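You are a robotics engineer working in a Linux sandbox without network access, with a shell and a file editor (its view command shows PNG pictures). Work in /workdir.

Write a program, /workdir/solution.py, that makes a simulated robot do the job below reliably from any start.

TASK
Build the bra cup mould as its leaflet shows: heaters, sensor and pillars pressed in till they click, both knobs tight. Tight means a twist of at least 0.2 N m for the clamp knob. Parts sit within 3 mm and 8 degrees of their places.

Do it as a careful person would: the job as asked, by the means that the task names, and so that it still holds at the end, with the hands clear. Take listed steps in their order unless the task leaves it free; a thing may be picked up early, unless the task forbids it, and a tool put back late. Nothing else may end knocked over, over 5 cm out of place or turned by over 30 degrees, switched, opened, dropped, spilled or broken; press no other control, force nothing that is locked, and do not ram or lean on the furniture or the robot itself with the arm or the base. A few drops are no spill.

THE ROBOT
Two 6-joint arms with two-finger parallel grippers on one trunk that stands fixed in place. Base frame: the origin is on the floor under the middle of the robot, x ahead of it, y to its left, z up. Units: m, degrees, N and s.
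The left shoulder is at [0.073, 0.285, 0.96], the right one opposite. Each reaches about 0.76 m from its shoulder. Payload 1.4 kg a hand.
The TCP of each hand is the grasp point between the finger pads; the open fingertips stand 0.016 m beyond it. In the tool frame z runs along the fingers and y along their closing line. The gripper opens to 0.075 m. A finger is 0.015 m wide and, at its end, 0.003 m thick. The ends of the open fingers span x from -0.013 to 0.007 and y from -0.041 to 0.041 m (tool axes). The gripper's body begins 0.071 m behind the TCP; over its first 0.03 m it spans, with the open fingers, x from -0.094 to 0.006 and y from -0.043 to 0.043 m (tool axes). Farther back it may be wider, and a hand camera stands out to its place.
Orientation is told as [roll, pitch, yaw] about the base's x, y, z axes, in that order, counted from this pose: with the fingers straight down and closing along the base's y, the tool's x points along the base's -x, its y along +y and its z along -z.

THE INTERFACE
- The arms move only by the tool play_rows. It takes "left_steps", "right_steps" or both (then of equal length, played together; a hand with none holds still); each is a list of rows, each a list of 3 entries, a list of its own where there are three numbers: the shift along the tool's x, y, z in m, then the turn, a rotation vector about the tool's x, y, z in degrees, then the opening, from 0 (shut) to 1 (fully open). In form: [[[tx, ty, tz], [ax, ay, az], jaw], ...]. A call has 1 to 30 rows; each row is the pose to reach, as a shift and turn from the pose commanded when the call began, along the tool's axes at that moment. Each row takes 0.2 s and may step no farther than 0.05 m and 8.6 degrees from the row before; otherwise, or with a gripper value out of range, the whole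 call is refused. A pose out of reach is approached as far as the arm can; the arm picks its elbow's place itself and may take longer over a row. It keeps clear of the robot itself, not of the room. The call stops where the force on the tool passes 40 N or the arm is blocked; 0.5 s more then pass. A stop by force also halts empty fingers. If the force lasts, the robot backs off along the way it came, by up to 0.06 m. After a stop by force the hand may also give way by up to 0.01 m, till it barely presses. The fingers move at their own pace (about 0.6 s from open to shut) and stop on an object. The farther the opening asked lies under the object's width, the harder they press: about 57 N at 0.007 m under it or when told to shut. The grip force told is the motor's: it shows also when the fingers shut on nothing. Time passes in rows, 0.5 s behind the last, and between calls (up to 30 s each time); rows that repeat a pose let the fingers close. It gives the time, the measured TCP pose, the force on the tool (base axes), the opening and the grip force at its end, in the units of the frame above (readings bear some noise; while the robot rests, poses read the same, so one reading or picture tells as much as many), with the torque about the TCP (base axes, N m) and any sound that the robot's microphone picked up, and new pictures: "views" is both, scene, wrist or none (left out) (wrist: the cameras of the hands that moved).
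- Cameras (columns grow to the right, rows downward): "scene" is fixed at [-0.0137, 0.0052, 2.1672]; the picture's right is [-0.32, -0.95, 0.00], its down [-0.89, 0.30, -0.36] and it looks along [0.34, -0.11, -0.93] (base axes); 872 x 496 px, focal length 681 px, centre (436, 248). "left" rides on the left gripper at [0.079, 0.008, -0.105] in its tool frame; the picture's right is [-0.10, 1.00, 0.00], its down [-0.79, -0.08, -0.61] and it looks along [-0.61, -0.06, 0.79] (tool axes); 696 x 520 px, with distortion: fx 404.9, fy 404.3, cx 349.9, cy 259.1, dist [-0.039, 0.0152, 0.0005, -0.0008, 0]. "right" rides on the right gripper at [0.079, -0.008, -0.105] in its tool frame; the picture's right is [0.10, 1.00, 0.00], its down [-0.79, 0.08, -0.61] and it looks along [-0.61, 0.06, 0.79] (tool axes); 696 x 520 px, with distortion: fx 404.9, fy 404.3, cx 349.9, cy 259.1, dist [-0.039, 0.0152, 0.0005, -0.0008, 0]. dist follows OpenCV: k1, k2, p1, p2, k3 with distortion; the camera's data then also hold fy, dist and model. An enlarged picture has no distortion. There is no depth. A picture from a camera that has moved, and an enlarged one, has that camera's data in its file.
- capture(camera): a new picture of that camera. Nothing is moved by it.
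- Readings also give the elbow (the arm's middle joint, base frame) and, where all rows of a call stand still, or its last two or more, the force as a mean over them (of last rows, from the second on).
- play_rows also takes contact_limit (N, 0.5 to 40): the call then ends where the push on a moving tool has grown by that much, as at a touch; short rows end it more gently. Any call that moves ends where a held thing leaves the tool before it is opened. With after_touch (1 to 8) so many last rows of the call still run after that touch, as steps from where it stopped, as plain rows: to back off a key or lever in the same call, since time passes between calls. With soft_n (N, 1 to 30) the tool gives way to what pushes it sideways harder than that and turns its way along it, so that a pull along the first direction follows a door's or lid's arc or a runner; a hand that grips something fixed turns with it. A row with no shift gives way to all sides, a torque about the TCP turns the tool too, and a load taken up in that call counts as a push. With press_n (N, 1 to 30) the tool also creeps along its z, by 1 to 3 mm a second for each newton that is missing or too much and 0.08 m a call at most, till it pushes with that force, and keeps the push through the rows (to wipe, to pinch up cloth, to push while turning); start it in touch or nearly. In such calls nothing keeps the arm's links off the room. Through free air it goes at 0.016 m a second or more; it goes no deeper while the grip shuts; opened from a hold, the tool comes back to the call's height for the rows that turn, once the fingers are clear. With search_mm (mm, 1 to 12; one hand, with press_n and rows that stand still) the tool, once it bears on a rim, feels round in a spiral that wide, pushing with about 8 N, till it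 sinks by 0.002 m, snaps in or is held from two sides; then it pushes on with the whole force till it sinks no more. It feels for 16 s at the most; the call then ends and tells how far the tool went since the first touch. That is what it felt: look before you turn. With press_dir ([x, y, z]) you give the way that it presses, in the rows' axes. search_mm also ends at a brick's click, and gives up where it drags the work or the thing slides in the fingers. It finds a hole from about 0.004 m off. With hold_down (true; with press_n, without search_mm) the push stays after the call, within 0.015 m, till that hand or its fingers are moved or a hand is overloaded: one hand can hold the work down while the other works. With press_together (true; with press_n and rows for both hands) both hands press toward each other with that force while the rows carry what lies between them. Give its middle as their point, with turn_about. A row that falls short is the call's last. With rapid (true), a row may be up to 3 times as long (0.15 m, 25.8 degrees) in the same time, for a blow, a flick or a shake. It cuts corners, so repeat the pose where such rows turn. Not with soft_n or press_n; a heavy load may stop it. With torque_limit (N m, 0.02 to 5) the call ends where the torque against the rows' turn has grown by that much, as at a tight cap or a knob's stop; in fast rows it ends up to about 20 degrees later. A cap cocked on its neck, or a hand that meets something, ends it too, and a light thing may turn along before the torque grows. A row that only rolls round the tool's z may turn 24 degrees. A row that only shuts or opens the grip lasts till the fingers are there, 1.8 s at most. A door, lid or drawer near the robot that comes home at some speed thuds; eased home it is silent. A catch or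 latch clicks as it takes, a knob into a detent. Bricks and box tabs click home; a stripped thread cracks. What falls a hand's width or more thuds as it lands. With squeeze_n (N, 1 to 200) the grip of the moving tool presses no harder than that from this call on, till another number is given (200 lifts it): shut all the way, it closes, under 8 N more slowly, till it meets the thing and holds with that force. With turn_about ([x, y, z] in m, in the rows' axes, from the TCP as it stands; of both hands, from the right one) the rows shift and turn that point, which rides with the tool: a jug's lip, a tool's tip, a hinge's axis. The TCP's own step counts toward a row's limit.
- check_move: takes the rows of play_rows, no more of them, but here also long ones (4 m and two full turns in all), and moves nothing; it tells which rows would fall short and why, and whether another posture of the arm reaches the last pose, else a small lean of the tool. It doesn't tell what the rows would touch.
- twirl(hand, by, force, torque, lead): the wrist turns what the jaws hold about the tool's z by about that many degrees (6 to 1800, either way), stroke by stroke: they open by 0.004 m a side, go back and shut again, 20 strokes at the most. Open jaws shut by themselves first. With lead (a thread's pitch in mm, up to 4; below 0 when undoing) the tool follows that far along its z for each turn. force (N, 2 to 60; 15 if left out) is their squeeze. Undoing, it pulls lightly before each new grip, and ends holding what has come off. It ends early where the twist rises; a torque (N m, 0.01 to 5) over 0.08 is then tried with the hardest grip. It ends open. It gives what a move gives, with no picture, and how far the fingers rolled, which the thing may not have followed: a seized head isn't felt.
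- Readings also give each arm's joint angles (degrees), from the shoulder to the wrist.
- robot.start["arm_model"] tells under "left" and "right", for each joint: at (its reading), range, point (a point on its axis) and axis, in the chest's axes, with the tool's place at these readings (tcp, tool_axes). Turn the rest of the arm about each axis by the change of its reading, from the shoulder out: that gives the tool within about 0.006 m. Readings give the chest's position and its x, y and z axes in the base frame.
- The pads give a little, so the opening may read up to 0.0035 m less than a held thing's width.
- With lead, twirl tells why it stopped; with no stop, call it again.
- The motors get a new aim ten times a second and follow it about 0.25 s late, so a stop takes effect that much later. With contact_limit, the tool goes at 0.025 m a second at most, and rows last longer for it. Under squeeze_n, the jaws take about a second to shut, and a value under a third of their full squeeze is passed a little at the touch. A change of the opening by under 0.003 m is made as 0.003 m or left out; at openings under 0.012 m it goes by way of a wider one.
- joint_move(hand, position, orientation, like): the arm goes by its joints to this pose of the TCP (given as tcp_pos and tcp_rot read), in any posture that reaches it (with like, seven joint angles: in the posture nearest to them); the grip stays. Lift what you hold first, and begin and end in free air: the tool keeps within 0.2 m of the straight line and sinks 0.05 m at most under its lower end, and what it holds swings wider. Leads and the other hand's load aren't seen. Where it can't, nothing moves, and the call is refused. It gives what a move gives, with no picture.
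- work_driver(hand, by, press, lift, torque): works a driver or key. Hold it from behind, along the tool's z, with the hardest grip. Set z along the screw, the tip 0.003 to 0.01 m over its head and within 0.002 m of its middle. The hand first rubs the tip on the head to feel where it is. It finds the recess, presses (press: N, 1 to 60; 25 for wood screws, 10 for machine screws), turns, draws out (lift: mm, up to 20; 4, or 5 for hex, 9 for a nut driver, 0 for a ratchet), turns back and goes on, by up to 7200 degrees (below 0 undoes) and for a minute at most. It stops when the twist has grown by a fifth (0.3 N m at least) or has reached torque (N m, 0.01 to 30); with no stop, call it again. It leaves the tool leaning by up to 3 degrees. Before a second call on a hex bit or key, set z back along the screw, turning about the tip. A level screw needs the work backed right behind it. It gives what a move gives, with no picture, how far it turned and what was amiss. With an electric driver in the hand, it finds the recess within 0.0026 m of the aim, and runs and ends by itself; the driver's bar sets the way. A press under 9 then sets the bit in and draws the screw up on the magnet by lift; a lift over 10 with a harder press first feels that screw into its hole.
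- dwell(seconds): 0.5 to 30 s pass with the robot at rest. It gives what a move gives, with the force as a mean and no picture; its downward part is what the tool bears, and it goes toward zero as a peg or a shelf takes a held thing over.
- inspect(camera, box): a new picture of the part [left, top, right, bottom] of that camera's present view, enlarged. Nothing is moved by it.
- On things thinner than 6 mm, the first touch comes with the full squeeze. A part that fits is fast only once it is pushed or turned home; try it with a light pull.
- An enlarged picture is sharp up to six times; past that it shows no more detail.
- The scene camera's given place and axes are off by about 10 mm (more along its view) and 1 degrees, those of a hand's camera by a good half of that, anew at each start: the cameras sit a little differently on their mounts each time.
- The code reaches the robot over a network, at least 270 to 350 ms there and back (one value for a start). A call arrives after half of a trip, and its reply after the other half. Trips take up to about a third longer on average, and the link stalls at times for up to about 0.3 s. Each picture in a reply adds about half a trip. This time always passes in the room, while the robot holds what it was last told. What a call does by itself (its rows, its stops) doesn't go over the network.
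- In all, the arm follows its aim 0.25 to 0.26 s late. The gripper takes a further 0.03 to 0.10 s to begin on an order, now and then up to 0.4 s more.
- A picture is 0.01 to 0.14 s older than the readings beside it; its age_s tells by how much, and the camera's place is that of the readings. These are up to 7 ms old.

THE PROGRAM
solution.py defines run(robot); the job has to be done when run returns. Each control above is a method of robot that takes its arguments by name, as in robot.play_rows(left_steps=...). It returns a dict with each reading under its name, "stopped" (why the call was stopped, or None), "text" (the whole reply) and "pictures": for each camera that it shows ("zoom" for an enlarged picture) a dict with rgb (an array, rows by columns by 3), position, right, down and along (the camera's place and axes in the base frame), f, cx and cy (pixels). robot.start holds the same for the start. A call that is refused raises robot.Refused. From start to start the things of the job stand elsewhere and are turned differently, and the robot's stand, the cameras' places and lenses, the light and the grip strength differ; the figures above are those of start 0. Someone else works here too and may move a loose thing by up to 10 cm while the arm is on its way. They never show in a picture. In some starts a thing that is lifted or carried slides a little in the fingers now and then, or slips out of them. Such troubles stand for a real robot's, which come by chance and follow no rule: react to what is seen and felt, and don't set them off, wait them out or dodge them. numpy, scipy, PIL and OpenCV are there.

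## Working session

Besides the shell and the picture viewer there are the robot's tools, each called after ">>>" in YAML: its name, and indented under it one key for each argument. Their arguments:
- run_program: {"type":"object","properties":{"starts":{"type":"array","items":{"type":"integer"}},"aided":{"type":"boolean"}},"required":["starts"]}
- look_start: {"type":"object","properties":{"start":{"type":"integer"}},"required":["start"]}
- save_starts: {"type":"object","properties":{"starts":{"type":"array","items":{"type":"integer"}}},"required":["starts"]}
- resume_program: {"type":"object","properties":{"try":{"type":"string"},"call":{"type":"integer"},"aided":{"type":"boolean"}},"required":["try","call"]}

Start 0 reads:
time: 0.0
left_tcp_pos: [0.2737, 0.0153, 0.9624]
left_tcp_rot: [-0.2, -0.6, -0.2]
left_wrist_force: [0.1, 0.4, -1.2]
left_torque: [-0.01, 0.0, 0.02]
left_width: 0.0751
left_grasp_force: 0.1
left_joint angles: [48.0, 24.5, 0.0, 78.6, 76.3, 90.3, 47.8]
left_elbow: [0.147, 0.2038, 1.2]
right_tcp_pos: [0.1831, -0.5309, 1.0152]
right_tcp_rot: [-1.3, 0.1, -0.2]
right_wrist_force: [-0.3, -0.4, 0.2]
right_torque: [-0.01, 0.0, 0.02]
right_width: 0.0751
right_grasp_force: 0.1
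right_joint angles: [-53.6, 2.4, 0.0, 94.2, 82.5, 90.9, -53.4]
right_elbow: [0.0782, -0.325, 1.2239]
chest position: [0.0, 0.0, 0.96]
chest axes: [[1.0, 0.0, 0.0], [0.0, 1.0, 0.0], [0.0, 0.0, 1.0]]
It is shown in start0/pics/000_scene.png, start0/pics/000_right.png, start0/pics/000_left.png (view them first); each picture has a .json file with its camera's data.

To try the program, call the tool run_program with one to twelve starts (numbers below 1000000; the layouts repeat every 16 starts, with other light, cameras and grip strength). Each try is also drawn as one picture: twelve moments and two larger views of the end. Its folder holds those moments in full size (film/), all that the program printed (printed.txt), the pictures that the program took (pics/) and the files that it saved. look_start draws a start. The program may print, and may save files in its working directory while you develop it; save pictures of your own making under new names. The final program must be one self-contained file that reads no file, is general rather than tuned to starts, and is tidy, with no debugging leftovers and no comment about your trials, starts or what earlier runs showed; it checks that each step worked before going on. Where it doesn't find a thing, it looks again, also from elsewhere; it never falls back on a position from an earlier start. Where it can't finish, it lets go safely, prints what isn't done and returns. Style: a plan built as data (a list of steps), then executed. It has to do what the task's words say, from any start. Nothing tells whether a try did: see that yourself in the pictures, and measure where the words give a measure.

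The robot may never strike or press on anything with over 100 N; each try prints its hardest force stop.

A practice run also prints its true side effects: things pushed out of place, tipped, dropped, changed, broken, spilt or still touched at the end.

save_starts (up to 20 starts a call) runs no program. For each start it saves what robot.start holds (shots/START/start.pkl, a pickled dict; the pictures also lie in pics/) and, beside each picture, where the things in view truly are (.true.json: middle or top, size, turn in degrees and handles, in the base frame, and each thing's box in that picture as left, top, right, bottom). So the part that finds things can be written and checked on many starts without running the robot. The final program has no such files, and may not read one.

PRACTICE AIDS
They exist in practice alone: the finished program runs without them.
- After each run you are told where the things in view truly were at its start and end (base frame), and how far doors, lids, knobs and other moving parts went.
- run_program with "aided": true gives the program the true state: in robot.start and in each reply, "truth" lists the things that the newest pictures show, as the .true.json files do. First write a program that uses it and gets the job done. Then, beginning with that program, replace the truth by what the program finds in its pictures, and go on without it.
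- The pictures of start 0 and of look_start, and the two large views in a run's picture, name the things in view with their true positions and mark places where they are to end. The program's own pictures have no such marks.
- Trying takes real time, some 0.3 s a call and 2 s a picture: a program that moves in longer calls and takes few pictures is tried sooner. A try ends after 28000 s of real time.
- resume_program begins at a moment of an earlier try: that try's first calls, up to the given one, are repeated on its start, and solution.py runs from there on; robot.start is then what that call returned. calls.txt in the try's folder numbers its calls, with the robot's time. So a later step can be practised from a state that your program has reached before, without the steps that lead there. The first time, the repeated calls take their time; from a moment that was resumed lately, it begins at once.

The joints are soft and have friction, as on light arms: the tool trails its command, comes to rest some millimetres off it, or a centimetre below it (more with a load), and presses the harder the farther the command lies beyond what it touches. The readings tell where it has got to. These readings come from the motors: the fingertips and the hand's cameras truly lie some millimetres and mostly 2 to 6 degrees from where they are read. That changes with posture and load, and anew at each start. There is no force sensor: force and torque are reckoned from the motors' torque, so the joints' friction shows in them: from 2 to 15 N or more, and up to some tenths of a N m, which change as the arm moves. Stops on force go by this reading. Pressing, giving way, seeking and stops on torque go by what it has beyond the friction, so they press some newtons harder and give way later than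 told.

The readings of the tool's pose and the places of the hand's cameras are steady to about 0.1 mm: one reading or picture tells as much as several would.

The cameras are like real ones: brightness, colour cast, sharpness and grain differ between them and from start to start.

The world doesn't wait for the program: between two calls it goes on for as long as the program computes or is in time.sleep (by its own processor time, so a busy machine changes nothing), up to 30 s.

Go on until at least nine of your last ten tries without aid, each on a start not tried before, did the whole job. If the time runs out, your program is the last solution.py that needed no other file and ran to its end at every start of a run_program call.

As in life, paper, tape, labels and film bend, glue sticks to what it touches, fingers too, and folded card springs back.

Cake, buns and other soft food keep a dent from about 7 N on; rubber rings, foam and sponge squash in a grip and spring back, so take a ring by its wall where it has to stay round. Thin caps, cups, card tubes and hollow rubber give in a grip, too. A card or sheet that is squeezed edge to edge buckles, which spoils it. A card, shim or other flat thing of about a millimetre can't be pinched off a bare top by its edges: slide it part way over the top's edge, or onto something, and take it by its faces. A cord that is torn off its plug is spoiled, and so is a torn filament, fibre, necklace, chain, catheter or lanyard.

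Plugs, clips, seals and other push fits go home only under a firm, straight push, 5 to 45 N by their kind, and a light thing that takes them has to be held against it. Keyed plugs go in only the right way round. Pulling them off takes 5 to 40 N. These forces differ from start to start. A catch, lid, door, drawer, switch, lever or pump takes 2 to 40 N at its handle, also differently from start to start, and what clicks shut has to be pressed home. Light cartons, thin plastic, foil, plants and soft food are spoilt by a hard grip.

```bash
cd /workdir; ls -laR . | head -50; nproc; free -g; python3 -c "import sys; print(sys.version)"; pip list 2>/dev/null | head -60
```

```text
.:
total 16
drwxr-xr-x  4 agent agent 4096 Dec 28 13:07 .
drwxr-xr-x 22 root  root  4096 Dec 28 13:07 ..
drwxr-xr-x  2 agent agent 4096 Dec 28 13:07 pics
drwxr-xr-x  3 agent agent 4096 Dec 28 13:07 start0

./pics:
total 8
drwxr-xr-x 2 agent agent 4096 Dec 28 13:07 .
drwxr-xr-x 4 agent agent 4096 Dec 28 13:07 ..

./start0:
total 12
drwxr-xr-x 3 agent agent 4096 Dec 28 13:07 .
drwxr-xr-x 4 agent agent 4096 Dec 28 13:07 ..
drwxr-xr-x 2 agent agent 4096 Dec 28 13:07 pics

./start0/pics:
total 1428
drwxr-xr-x 2 agent agent   4096 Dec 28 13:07 .
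drwxr-xr-x 3 agent agent   4096 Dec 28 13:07 ..
-rw-r--r-- 1 agent agent    278 Jan  1  1970 000_left.json
-rw-r--r-- 1 agent agent 403773 Jan  1  1970 000_left.png
-rw-r--r-- 1 agent agent    278 Jan  1  1970 000_right.json
-rw-r--r-- 1 agent agent 390404 Jan  1  1970 000_right.png
-rw-r--r-- 1 agent agent    200 Jan  1  1970 000_scene.json
-rw-r--r-- 1 agent agent 640616 Jan  1  1970 000_scene.png
2
               total        used        free      shared  buff/cache   available
Mem:               3           0           3           0           0           3
Swap:              0           0           0
3.13.15 (main, Aug  5 2026, 12:25:43) [GCC 15.3.0]
```

View /workdir/start0/pics/000_scene.png

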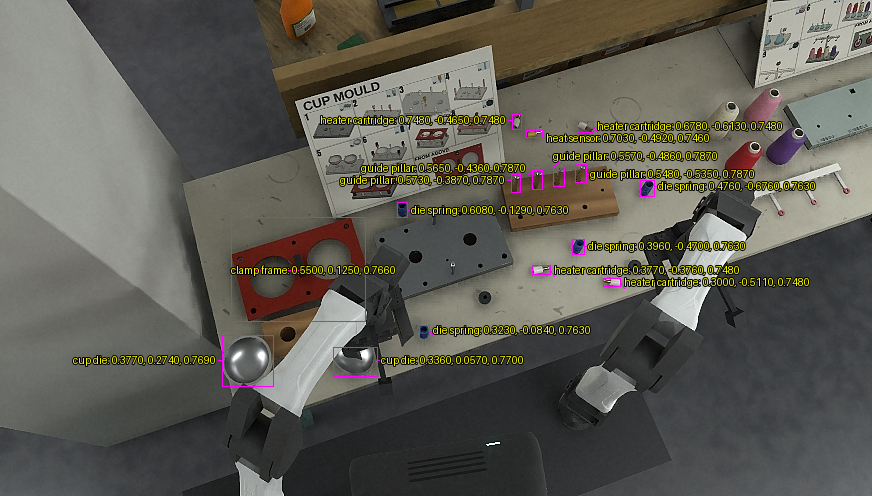

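View /workdir/start0/pics/000_right.png

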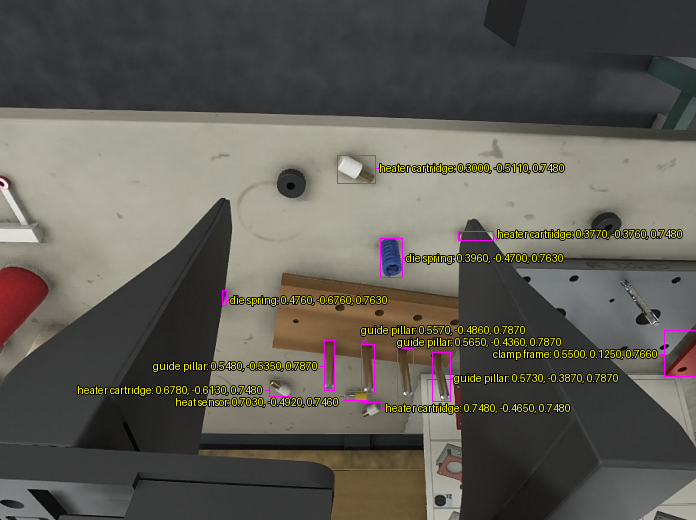

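View /workdir/start0/pics/000_left.png

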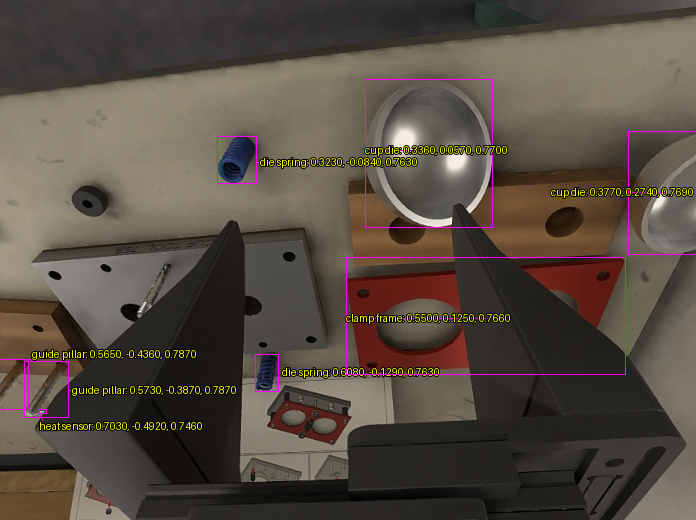

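>>> save_starts:
  starts: [0,1,2,3,4,5,6,7,8,9,10,11,12,13,14,15]

```text
shots/0: start.pkl, pics/000_scene.true.json, pics/000_right.true.json, pics/000_left.true.json
shots/1: start.pkl, pics/000_scene.true.json, pics/000_right.true.json, pics/000_left.true.json
shots/2: start.pkl, pics/000_scene.true.json, pics/000_right.true.json, pics/000_left.true.json
shots/3: start.pkl, pics/000_scene.true.json, pics/000_right.true.json, pics/000_left.true.json
shots/4: start.pkl, pics/000_scene.true.json, pics/000_right.true.json, pics/000_left.true.json
shots/5: start.pkl, pics/000_scene.true.json, pics/000_right.true.json, pics/000_left.true.json
shots/6: start.pkl, pics/000_scene.true.json, pics/000_right.true.json, pics/000_left.true.json
shots/7: start.pkl, pics/000_scene.true.json, pics/000_right.true.json, pics/000_left.true.json
shots/8: start.pkl, pics/000_scene.true.json, pics/000_right.true.json, pics/000_left.true.json
shots/9: start.pkl, pics/000_scene.true.json, pics/000_right.true.json, pics/000_left.true.json
shots/10: start.pkl, pics/000_scene.true.json, pics/000_right.true.json, pics/000_left.true.json
shots/11: start.pkl, pics/000_scene.true.json, pics/000_right.true.json, pics/000_left.true.json
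shots/12: start.pkl, pics/000_scene.true.json, pics/000_right.true.json, pics/000_left.true.json
shots/13: start.pkl, pics/000_scene.true.json, pics/000_right.true.json, pics/000_left.true.json
shots/14: start.pkl, pics/000_scene.true.json, pics/000_right.true.json, pics/000_left.true.json
shots/15: start.pkl, pics/000_scene.true.json, pics/000_right.true.json, pics/000_left.true.json
```

```bash
cd /workdir; cat start0/pics/*.json; python3 -c "
import numpy, scipy, cv2, PIL
print(numpy.__version__, scipy.__version__, cv2.__version__, PIL.__version__)"; python3 -c "import matplotlib; print(matplotlib.__version__)"; python3 -c "import mujoco"; ls -R shots | head -40
```

```text
{"position": [0.1933, 0.0236, 1.0657], "right": [0.1024, 0.9947, -0.0031], "down": [0.7797, -0.0784, 0.6214], "along": [0.6179, -0.0661, -0.7836], "f": 404.9, "cx": 349.9, "cy": 259.1, "fy": 404.3, "dist": [-0.039, 0.0152, 0.0005, -0.0008, 0], "model": "radial", "age_s": 0.056}{"position": [0.1043, -0.5361, 1.1208], "right": [-0.0932, 0.9954, -0.0233], "down": [0.7887, 0.0881, 0.6083], "along": [0.6076, 0.0384, -0.7933], "f": 404.9, "cx": 349.9, "cy": 259.1, "fy": 404.3, "dist": [-0.039, 0.0152, 0.0005, -0.0008, 0], "model": "radial", "age_s": 0.021}{"position": [-0.0137, 0.0052, 2.1672], "right": [-0.3174, -0.9483, 0.0], "down": [-0.8854, 0.2963, -0.3581], "along": [0.3396, -0.1137, -0.9337], "f": 681.4, "cx": 436.0, "cy": 248.0, "age_s": 0.076}2.3.5 1.16.1 4.12.0 12.3.0
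shots:
0
1
10
11
12
13
14
15
2
3
4
5
6
7
8
9

shots/0:
pics
start.pkl

shots/0/pics:
000_left.json
000_left.png
000_left.true.json
000_right.json
000_right.png
000_right.true.json
000_scene.json
000_scene.png
000_scene.true.json

shots/1:
pics
start.pkl

shots/1/pics:
000_left.json
000_left.pngTraceback (most recent call last):
  File "<string>", line 1, in <module>
    import matplotlib; print(matplotlib.__version__)
    ^^^^^^^^^^^^^^^^^
ModuleNotFoundError: No module named 'matplotlib'
```

```bash
cd /workdir; cat shots/0/pics/000_scene.true.json; echo; python3 -c "
import pickle
s=pickle.load(open('shots/0/start.pkl','rb'))
for k,v in s.items():
    if k=='pictures':
        for c,p in v.items(): print(c,{kk:(vv if kk!='rgb' else vv.shape) for kk,vv in p.items()})
    else: print(k, ':', v)
"
```

```text
{"time_s": 0.0, "things": [{"name": "die spring", "centre": [0.323, -0.084, 0.763], "size": [0.021, 0.02, 0.046], "yaw": 53.0, "tilt": 0, "foot_top_z": [0.74, 0.786], "box": [419, 325, 429, 339]}, {"name": "die spring", "centre": [0.608, -0.129, 0.763], "size": [0.021, 0.02, 0.046], "yaw": -62.0, "tilt": 0, "foot_top_z": [0.74, 0.786], "box": [397, 202, 407, 217]}, {"name": "die spring", "centre": [0.396, -0.47, 0.763], "size": [0.021, 0.02, 0.046], "yaw": -11.0, "tilt": 0, "foot_top_z": [0.74, 0.786], "box": [572, 239, 584, 254]}, {"name": "die spring", "centre": [0.476, -0.676, 0.763], "size": [0.021, 0.02, 0.046], "yaw": 38.0, "tilt": 0, "foot_top_z": [0.74, 0.786], "box": [640, 180, 654, 196]}, {"name": "cup die", "centre": [0.377, 0.274, 0.769], "size": [0.104, 0.101, 0.056], "yaw": -96.0, "tilt": 7, "foot_top_z": [0.735, 0.804], "box": [222, 335, 273, 386]}, {"name": "cup die", "centre": [0.336, 0.057, 0.77], "size": [0.104, 0.101, 0.056], "yaw": -179.0, "tilt":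 43, "foot_top_z": [0.7, 0.839], "box": [333, 347, 377, 376]}, {"name": "clamp frame", "centre": [0.55, 0.125, 0.766], "size": [0.276, 0.16, 0.028], "yaw": -90.0, "tilt": 0, "foot_top_z": [0.752, 0.78], "box": [231, 217, 365, 321]}, {"name": "guide pillar", "centre": [0.573, -0.387, 0.787], "size": [0.012, 0.012, 0.085], "yaw": -100.0, "tilt": 0, "foot_top_z": [0.745, 0.83], "box": [511, 174, 520, 192]}, {"name": "guide pillar", "centre": [0.565, -0.436, 0.787], "size": [0.012, 0.012, 0.085], "yaw": -100.0, "tilt": 0, "foot_top_z": [0.745, 0.83], "box": [532, 170, 542, 189]}, {"name": "guide pillar", "centre": [0.557, -0.486, 0.787], "size": [0.012, 0.012, 0.085], "yaw": -100.0, "tilt": 0, "foot_top_z": [0.745, 0.83], "box": [553, 167, 564, 186]}, {"name": "guide pillar", "centre": [0.548, -0.535, 0.787], "size": [0.012, 0.012, 0.085], "yaw": -100.0, "tilt": 0, "foot_top_z": [0.745, 0.83], "box": [575, 164, 586, 182]}, {"name": "heater cartridge", "centre": [0.3, -0.511, 0.748], "size": [0.016, 0.016, 0.037], "yaw": -29.0, "tilt": 90, "foot_top_z": [0.74, 0.756], "box": [603, 278, 620, 286]}, {"name": "heater cartridge", "centre": [0.377, -0.376, 0.748], "size": [0.016, 0.016, 0.037], "yaw": 174.0, "tilt": 90, "foot_top_z": [0.74, 0.756], "box": [532, 265, 550, 274]}, {"name": "heater cartridge", "centre": [0.748, -0.465, 0.748], "size": [0.016, 0.016, 0.037], "yaw": -130.0, "tilt": 90, "foot_top_z": [0.74, 0.756], "box": [512, 114, 521, 129]}, {"name": "heater cartridge", "centre": [0.678, -0.613, 0.748], "size": [0.016, 0.016, 0.037], "yaw": 131.0, "tilt": 90, "foot_top_z": [0.74, 0.756], "box": [577, 121, 593, 132]}, {"name": "heat sensor", "centre": [0.703, -0.492, 0.746], "size": [0.013, 0.013, 0.037], "yaw": 175.0, "tilt": 90, "foot_top_z": [0.74, 0.753], "box": [526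, 130, 542, 137]}]}
stopped : None
text : time: 0.0
left_tcp_pos: [0.2737, 0.0153, 0.9624]
left_tcp_rot: [-0.2, -0.6, -0.2]
left_wrist_force: [0.1, 0.4, -1.2]
left_torque: [-0.01, 0.0, 0.02]
left_width: 0.0751
left_grasp_force: 0.1
left_joint angles: [48.0, 24.5, 0.0, 78.6, 76.3, 90.3, 47.8]
left_elbow: [0.147, 0.2038, 1.2]
right_tcp_pos: [0.1831, -0.5309, 1.0152]
right_tcp_rot: [-1.3, 0.1, -0.2]
right_wrist_force: [-0.3, -0.4, 0.2]
right_torque: [-0.01, 0.0, 0.02]
right_width: 0.0751
right_grasp_force: 0.1
right_joint angles: [-53.6, 2.4, 0.0, 94.2, 82.5, 90.9, -53.4]
right_elbow: [0.0782, -0.325, 1.2239]
chest position: [0.0, 0.0, 0.96]
chest axes: [[1.0, 0.0, 0.0], [0.0, 1.0, 0.0], [0.0, 0.0, 1.0]]
time : 0.0
left_tcp_pos : [0.2737, 0.0153, 0.9624]
left_tcp_rot : [-0.2, -0.6, -0.2]
left_wrist_force : [0.1, 0.4, -1.2]
left_torque : [-0.01, 0.0, 0.02]
left_width : 0.0751
left_grasp_force : 0.1
left_joint angles : [48.0, 24.5, 0.0, 78.6, 76.3, 90.3, 47.8]
left_elbow : [0.147, 0.2038, 1.2]
right_tcp_pos : [0.1831, -0.5309, 1.0152]
right_tcp_rot : [-1.3, 0.1, -0.2]
right_wrist_force : [-0.3, -0.4, 0.2]
right_torque : [-0.01, 0.0, 0.02]
right_width : 0.0751
right_grasp_force : 0.1
right_joint angles : [-53.6, 2.4, 0.0, 94.2, 82.5, 90.9, -53.4]
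right_elbow : [0.0782, -0.325, 1.2239]
chest position : [0.0, 0.0, 0.96]
chest axes : [[1.0, 0.0, 0.0], [0.0, 1.0, 0.0], [0.0, 0.0, 1.0]]
scene {'position': array([-0.0137,  0.0052,  2.1672]), 'right': array([-0.3174, -0.9483,  0.    ]), 'down': array([-0.8854,  0.2963, -0.3581]), 'along': array([ 0.3396, -0.1137, -0.9337]), 'f': 681.4, 'cx': 436.0, 'cy': 248.0, 'age_s': 0.076, 'rgb': (496, 872, 3)}
right {'position': array([ 0.1043, -0.5361,  1.1208]), 'right': array([-0.0932,  0.9954, -0.0233]), 'down': array([0.7887, 0.0881, 0.6083]), 'along': array([ 0.6076,  0.0384, -0.7933]), 'f': 404.9, 'cx': 349.9, 'cy': 259.1, 'fy': 404.3, 'dist': array([-0.039 ,  0.0152,  0.0005, -0.0008,  0.    ]), 'model': 'radial', 'age_s': 0.021, 'rgb': (520, 696, 3)}
left {'position': array([0.1933, 0.0236, 1.0657]), 'right': array([ 0.1024,  0.9947, -0.0031]), 'down': array([ 0.7797, -0.0784,  0.6214]), 'along': array([ 0.6179, -0.0661, -0.7836]), 'f': 404.9, 'cx': 349.9, 'cy': 259.1, 'fy': 404.3, 'dist': array([-0.039 ,  0.0152,  0.0005, -0.0008,  0.    ]), 'model': 'radial', 'age_s': 0.056, 'rgb': (520, 696, 3)}
arm_model : {'left': {'at': [47.99, 24.5, 0.0, 78.59, 76.33, 90.33, 47.75], 'range': [[-148.0, 173.0], [-88.0, 118.0], [0.0, 0.0], [2.0, 175.0], [-88.0, 88.0], [2.0, 178.0], [-118.0, 118.0]], 'point': [[0.06, 0.3, -0.0409], [0.0734, 0.2851, 0.0], [0.0734, 0.2851, 0.0], [0.1466, 0.2038, 0.2402], [0.3155, 0.0164, 0.2432], [0.3424, -0.0135, 0.1696], [0.3164, 0.0157, 0.1339]], 'axis': [[0.0, 0.0, -1.0], [0.743, 0.6693, 0.0], [0.0, 0.0, 0.0], [0.743, 0.6693, 0.0], [0.743, 0.6693, 0.0], [0.6692, -0.743, 0.0101], [-0.0111, 0.0037, 0.9999]], 'slides': [False, False, False, False, False, False, False], 'tcp': [0.2738, 0.0154, 0.0024], 'tool_axes': [[-0.9999, 0.0041, -0.0111], [0.0042, 1.0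, -0.0036], [0.0111, -0.0037, -0.9999]]}, 'right': {'at': [-53.62, 2.37, 0.0, 94.19, 82.47, 90.89, -53.44], 'range': [[-148.0, 173.0], [-88.0, 118.0], [0.0, 0.0], [2.0, 175.0], [-88.0, 88.0], [2.0, 178.0], [-118.0, 118.0]], 'point': [[0.06, -0.3, -0.0409], [0.0719, -0.3161, 0.0], [0.0719, -0.3161, 0.0], [0.0784, -0.3249, 0.2638], [0.2268, -0.5264, 0.2954], [0.2509, -0.5592, 0.2221], [0.2274, -0.5282, 0.1861]], 'axis': [[0.0, 0.0, 1.0], [0.8051, 0.5931, 0.0], [0.0, 0.0, 0.0], [0.8051, 0.5931, 0.0], [0.8051, 0.5931, 0.0], [-0.593, 0.805, -0.0168], [-0.0026, -0.0228, -0.9997]], 'slides': [False, False, False, False, False, False, False], 'tcp': [0.1831, -0.531, 0.0552], 'tool_axes': [[-1.0, 0.0033, 0.0025], [0.0033, 0.9997, -0.0228], [-0.0026, -0.0228, -0.9997]]}}
```

View /workdir/shots/0/pics/000_scene.png

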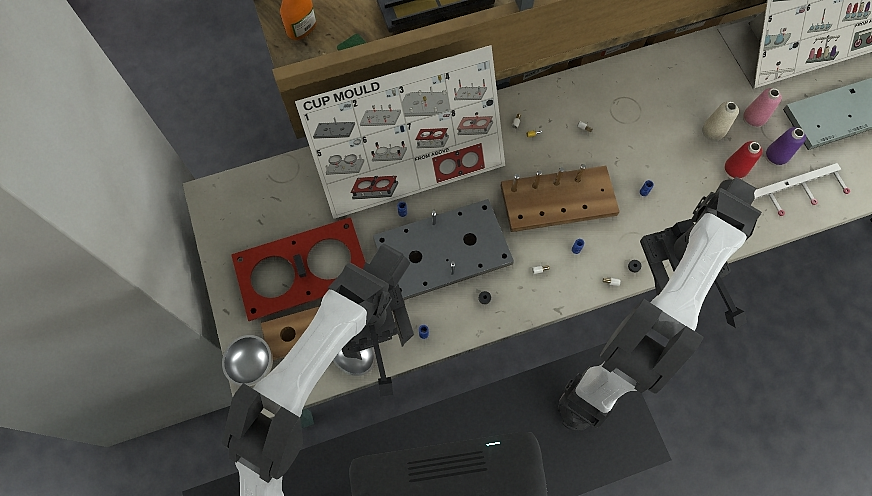

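```bash
cd /workdir; mkdir -p tmp; python3 -c "
from PIL import Image
for g in range(4):
    M=Image.new('RGB',(872*2,496*2))
    for i in range(4):
        im=Image.open(f'shots/{g*4+i}/pics/000_scene.png')
        print(im.size)
        M.paste(im,((i%2)*872,(i//2)*496))
    M.save(f'tmp/m{g}.png')
"
```

```text
(872, 496)
(872, 496)
(872, 496)
(872, 496)
(872, 496)
(872, 496)
(872, 496)
(872, 496)
(872, 496)
(872, 496)
(872, 496)
(872, 496)
(872, 496)
(872, 496)
(872, 496)
(872, 496)
```

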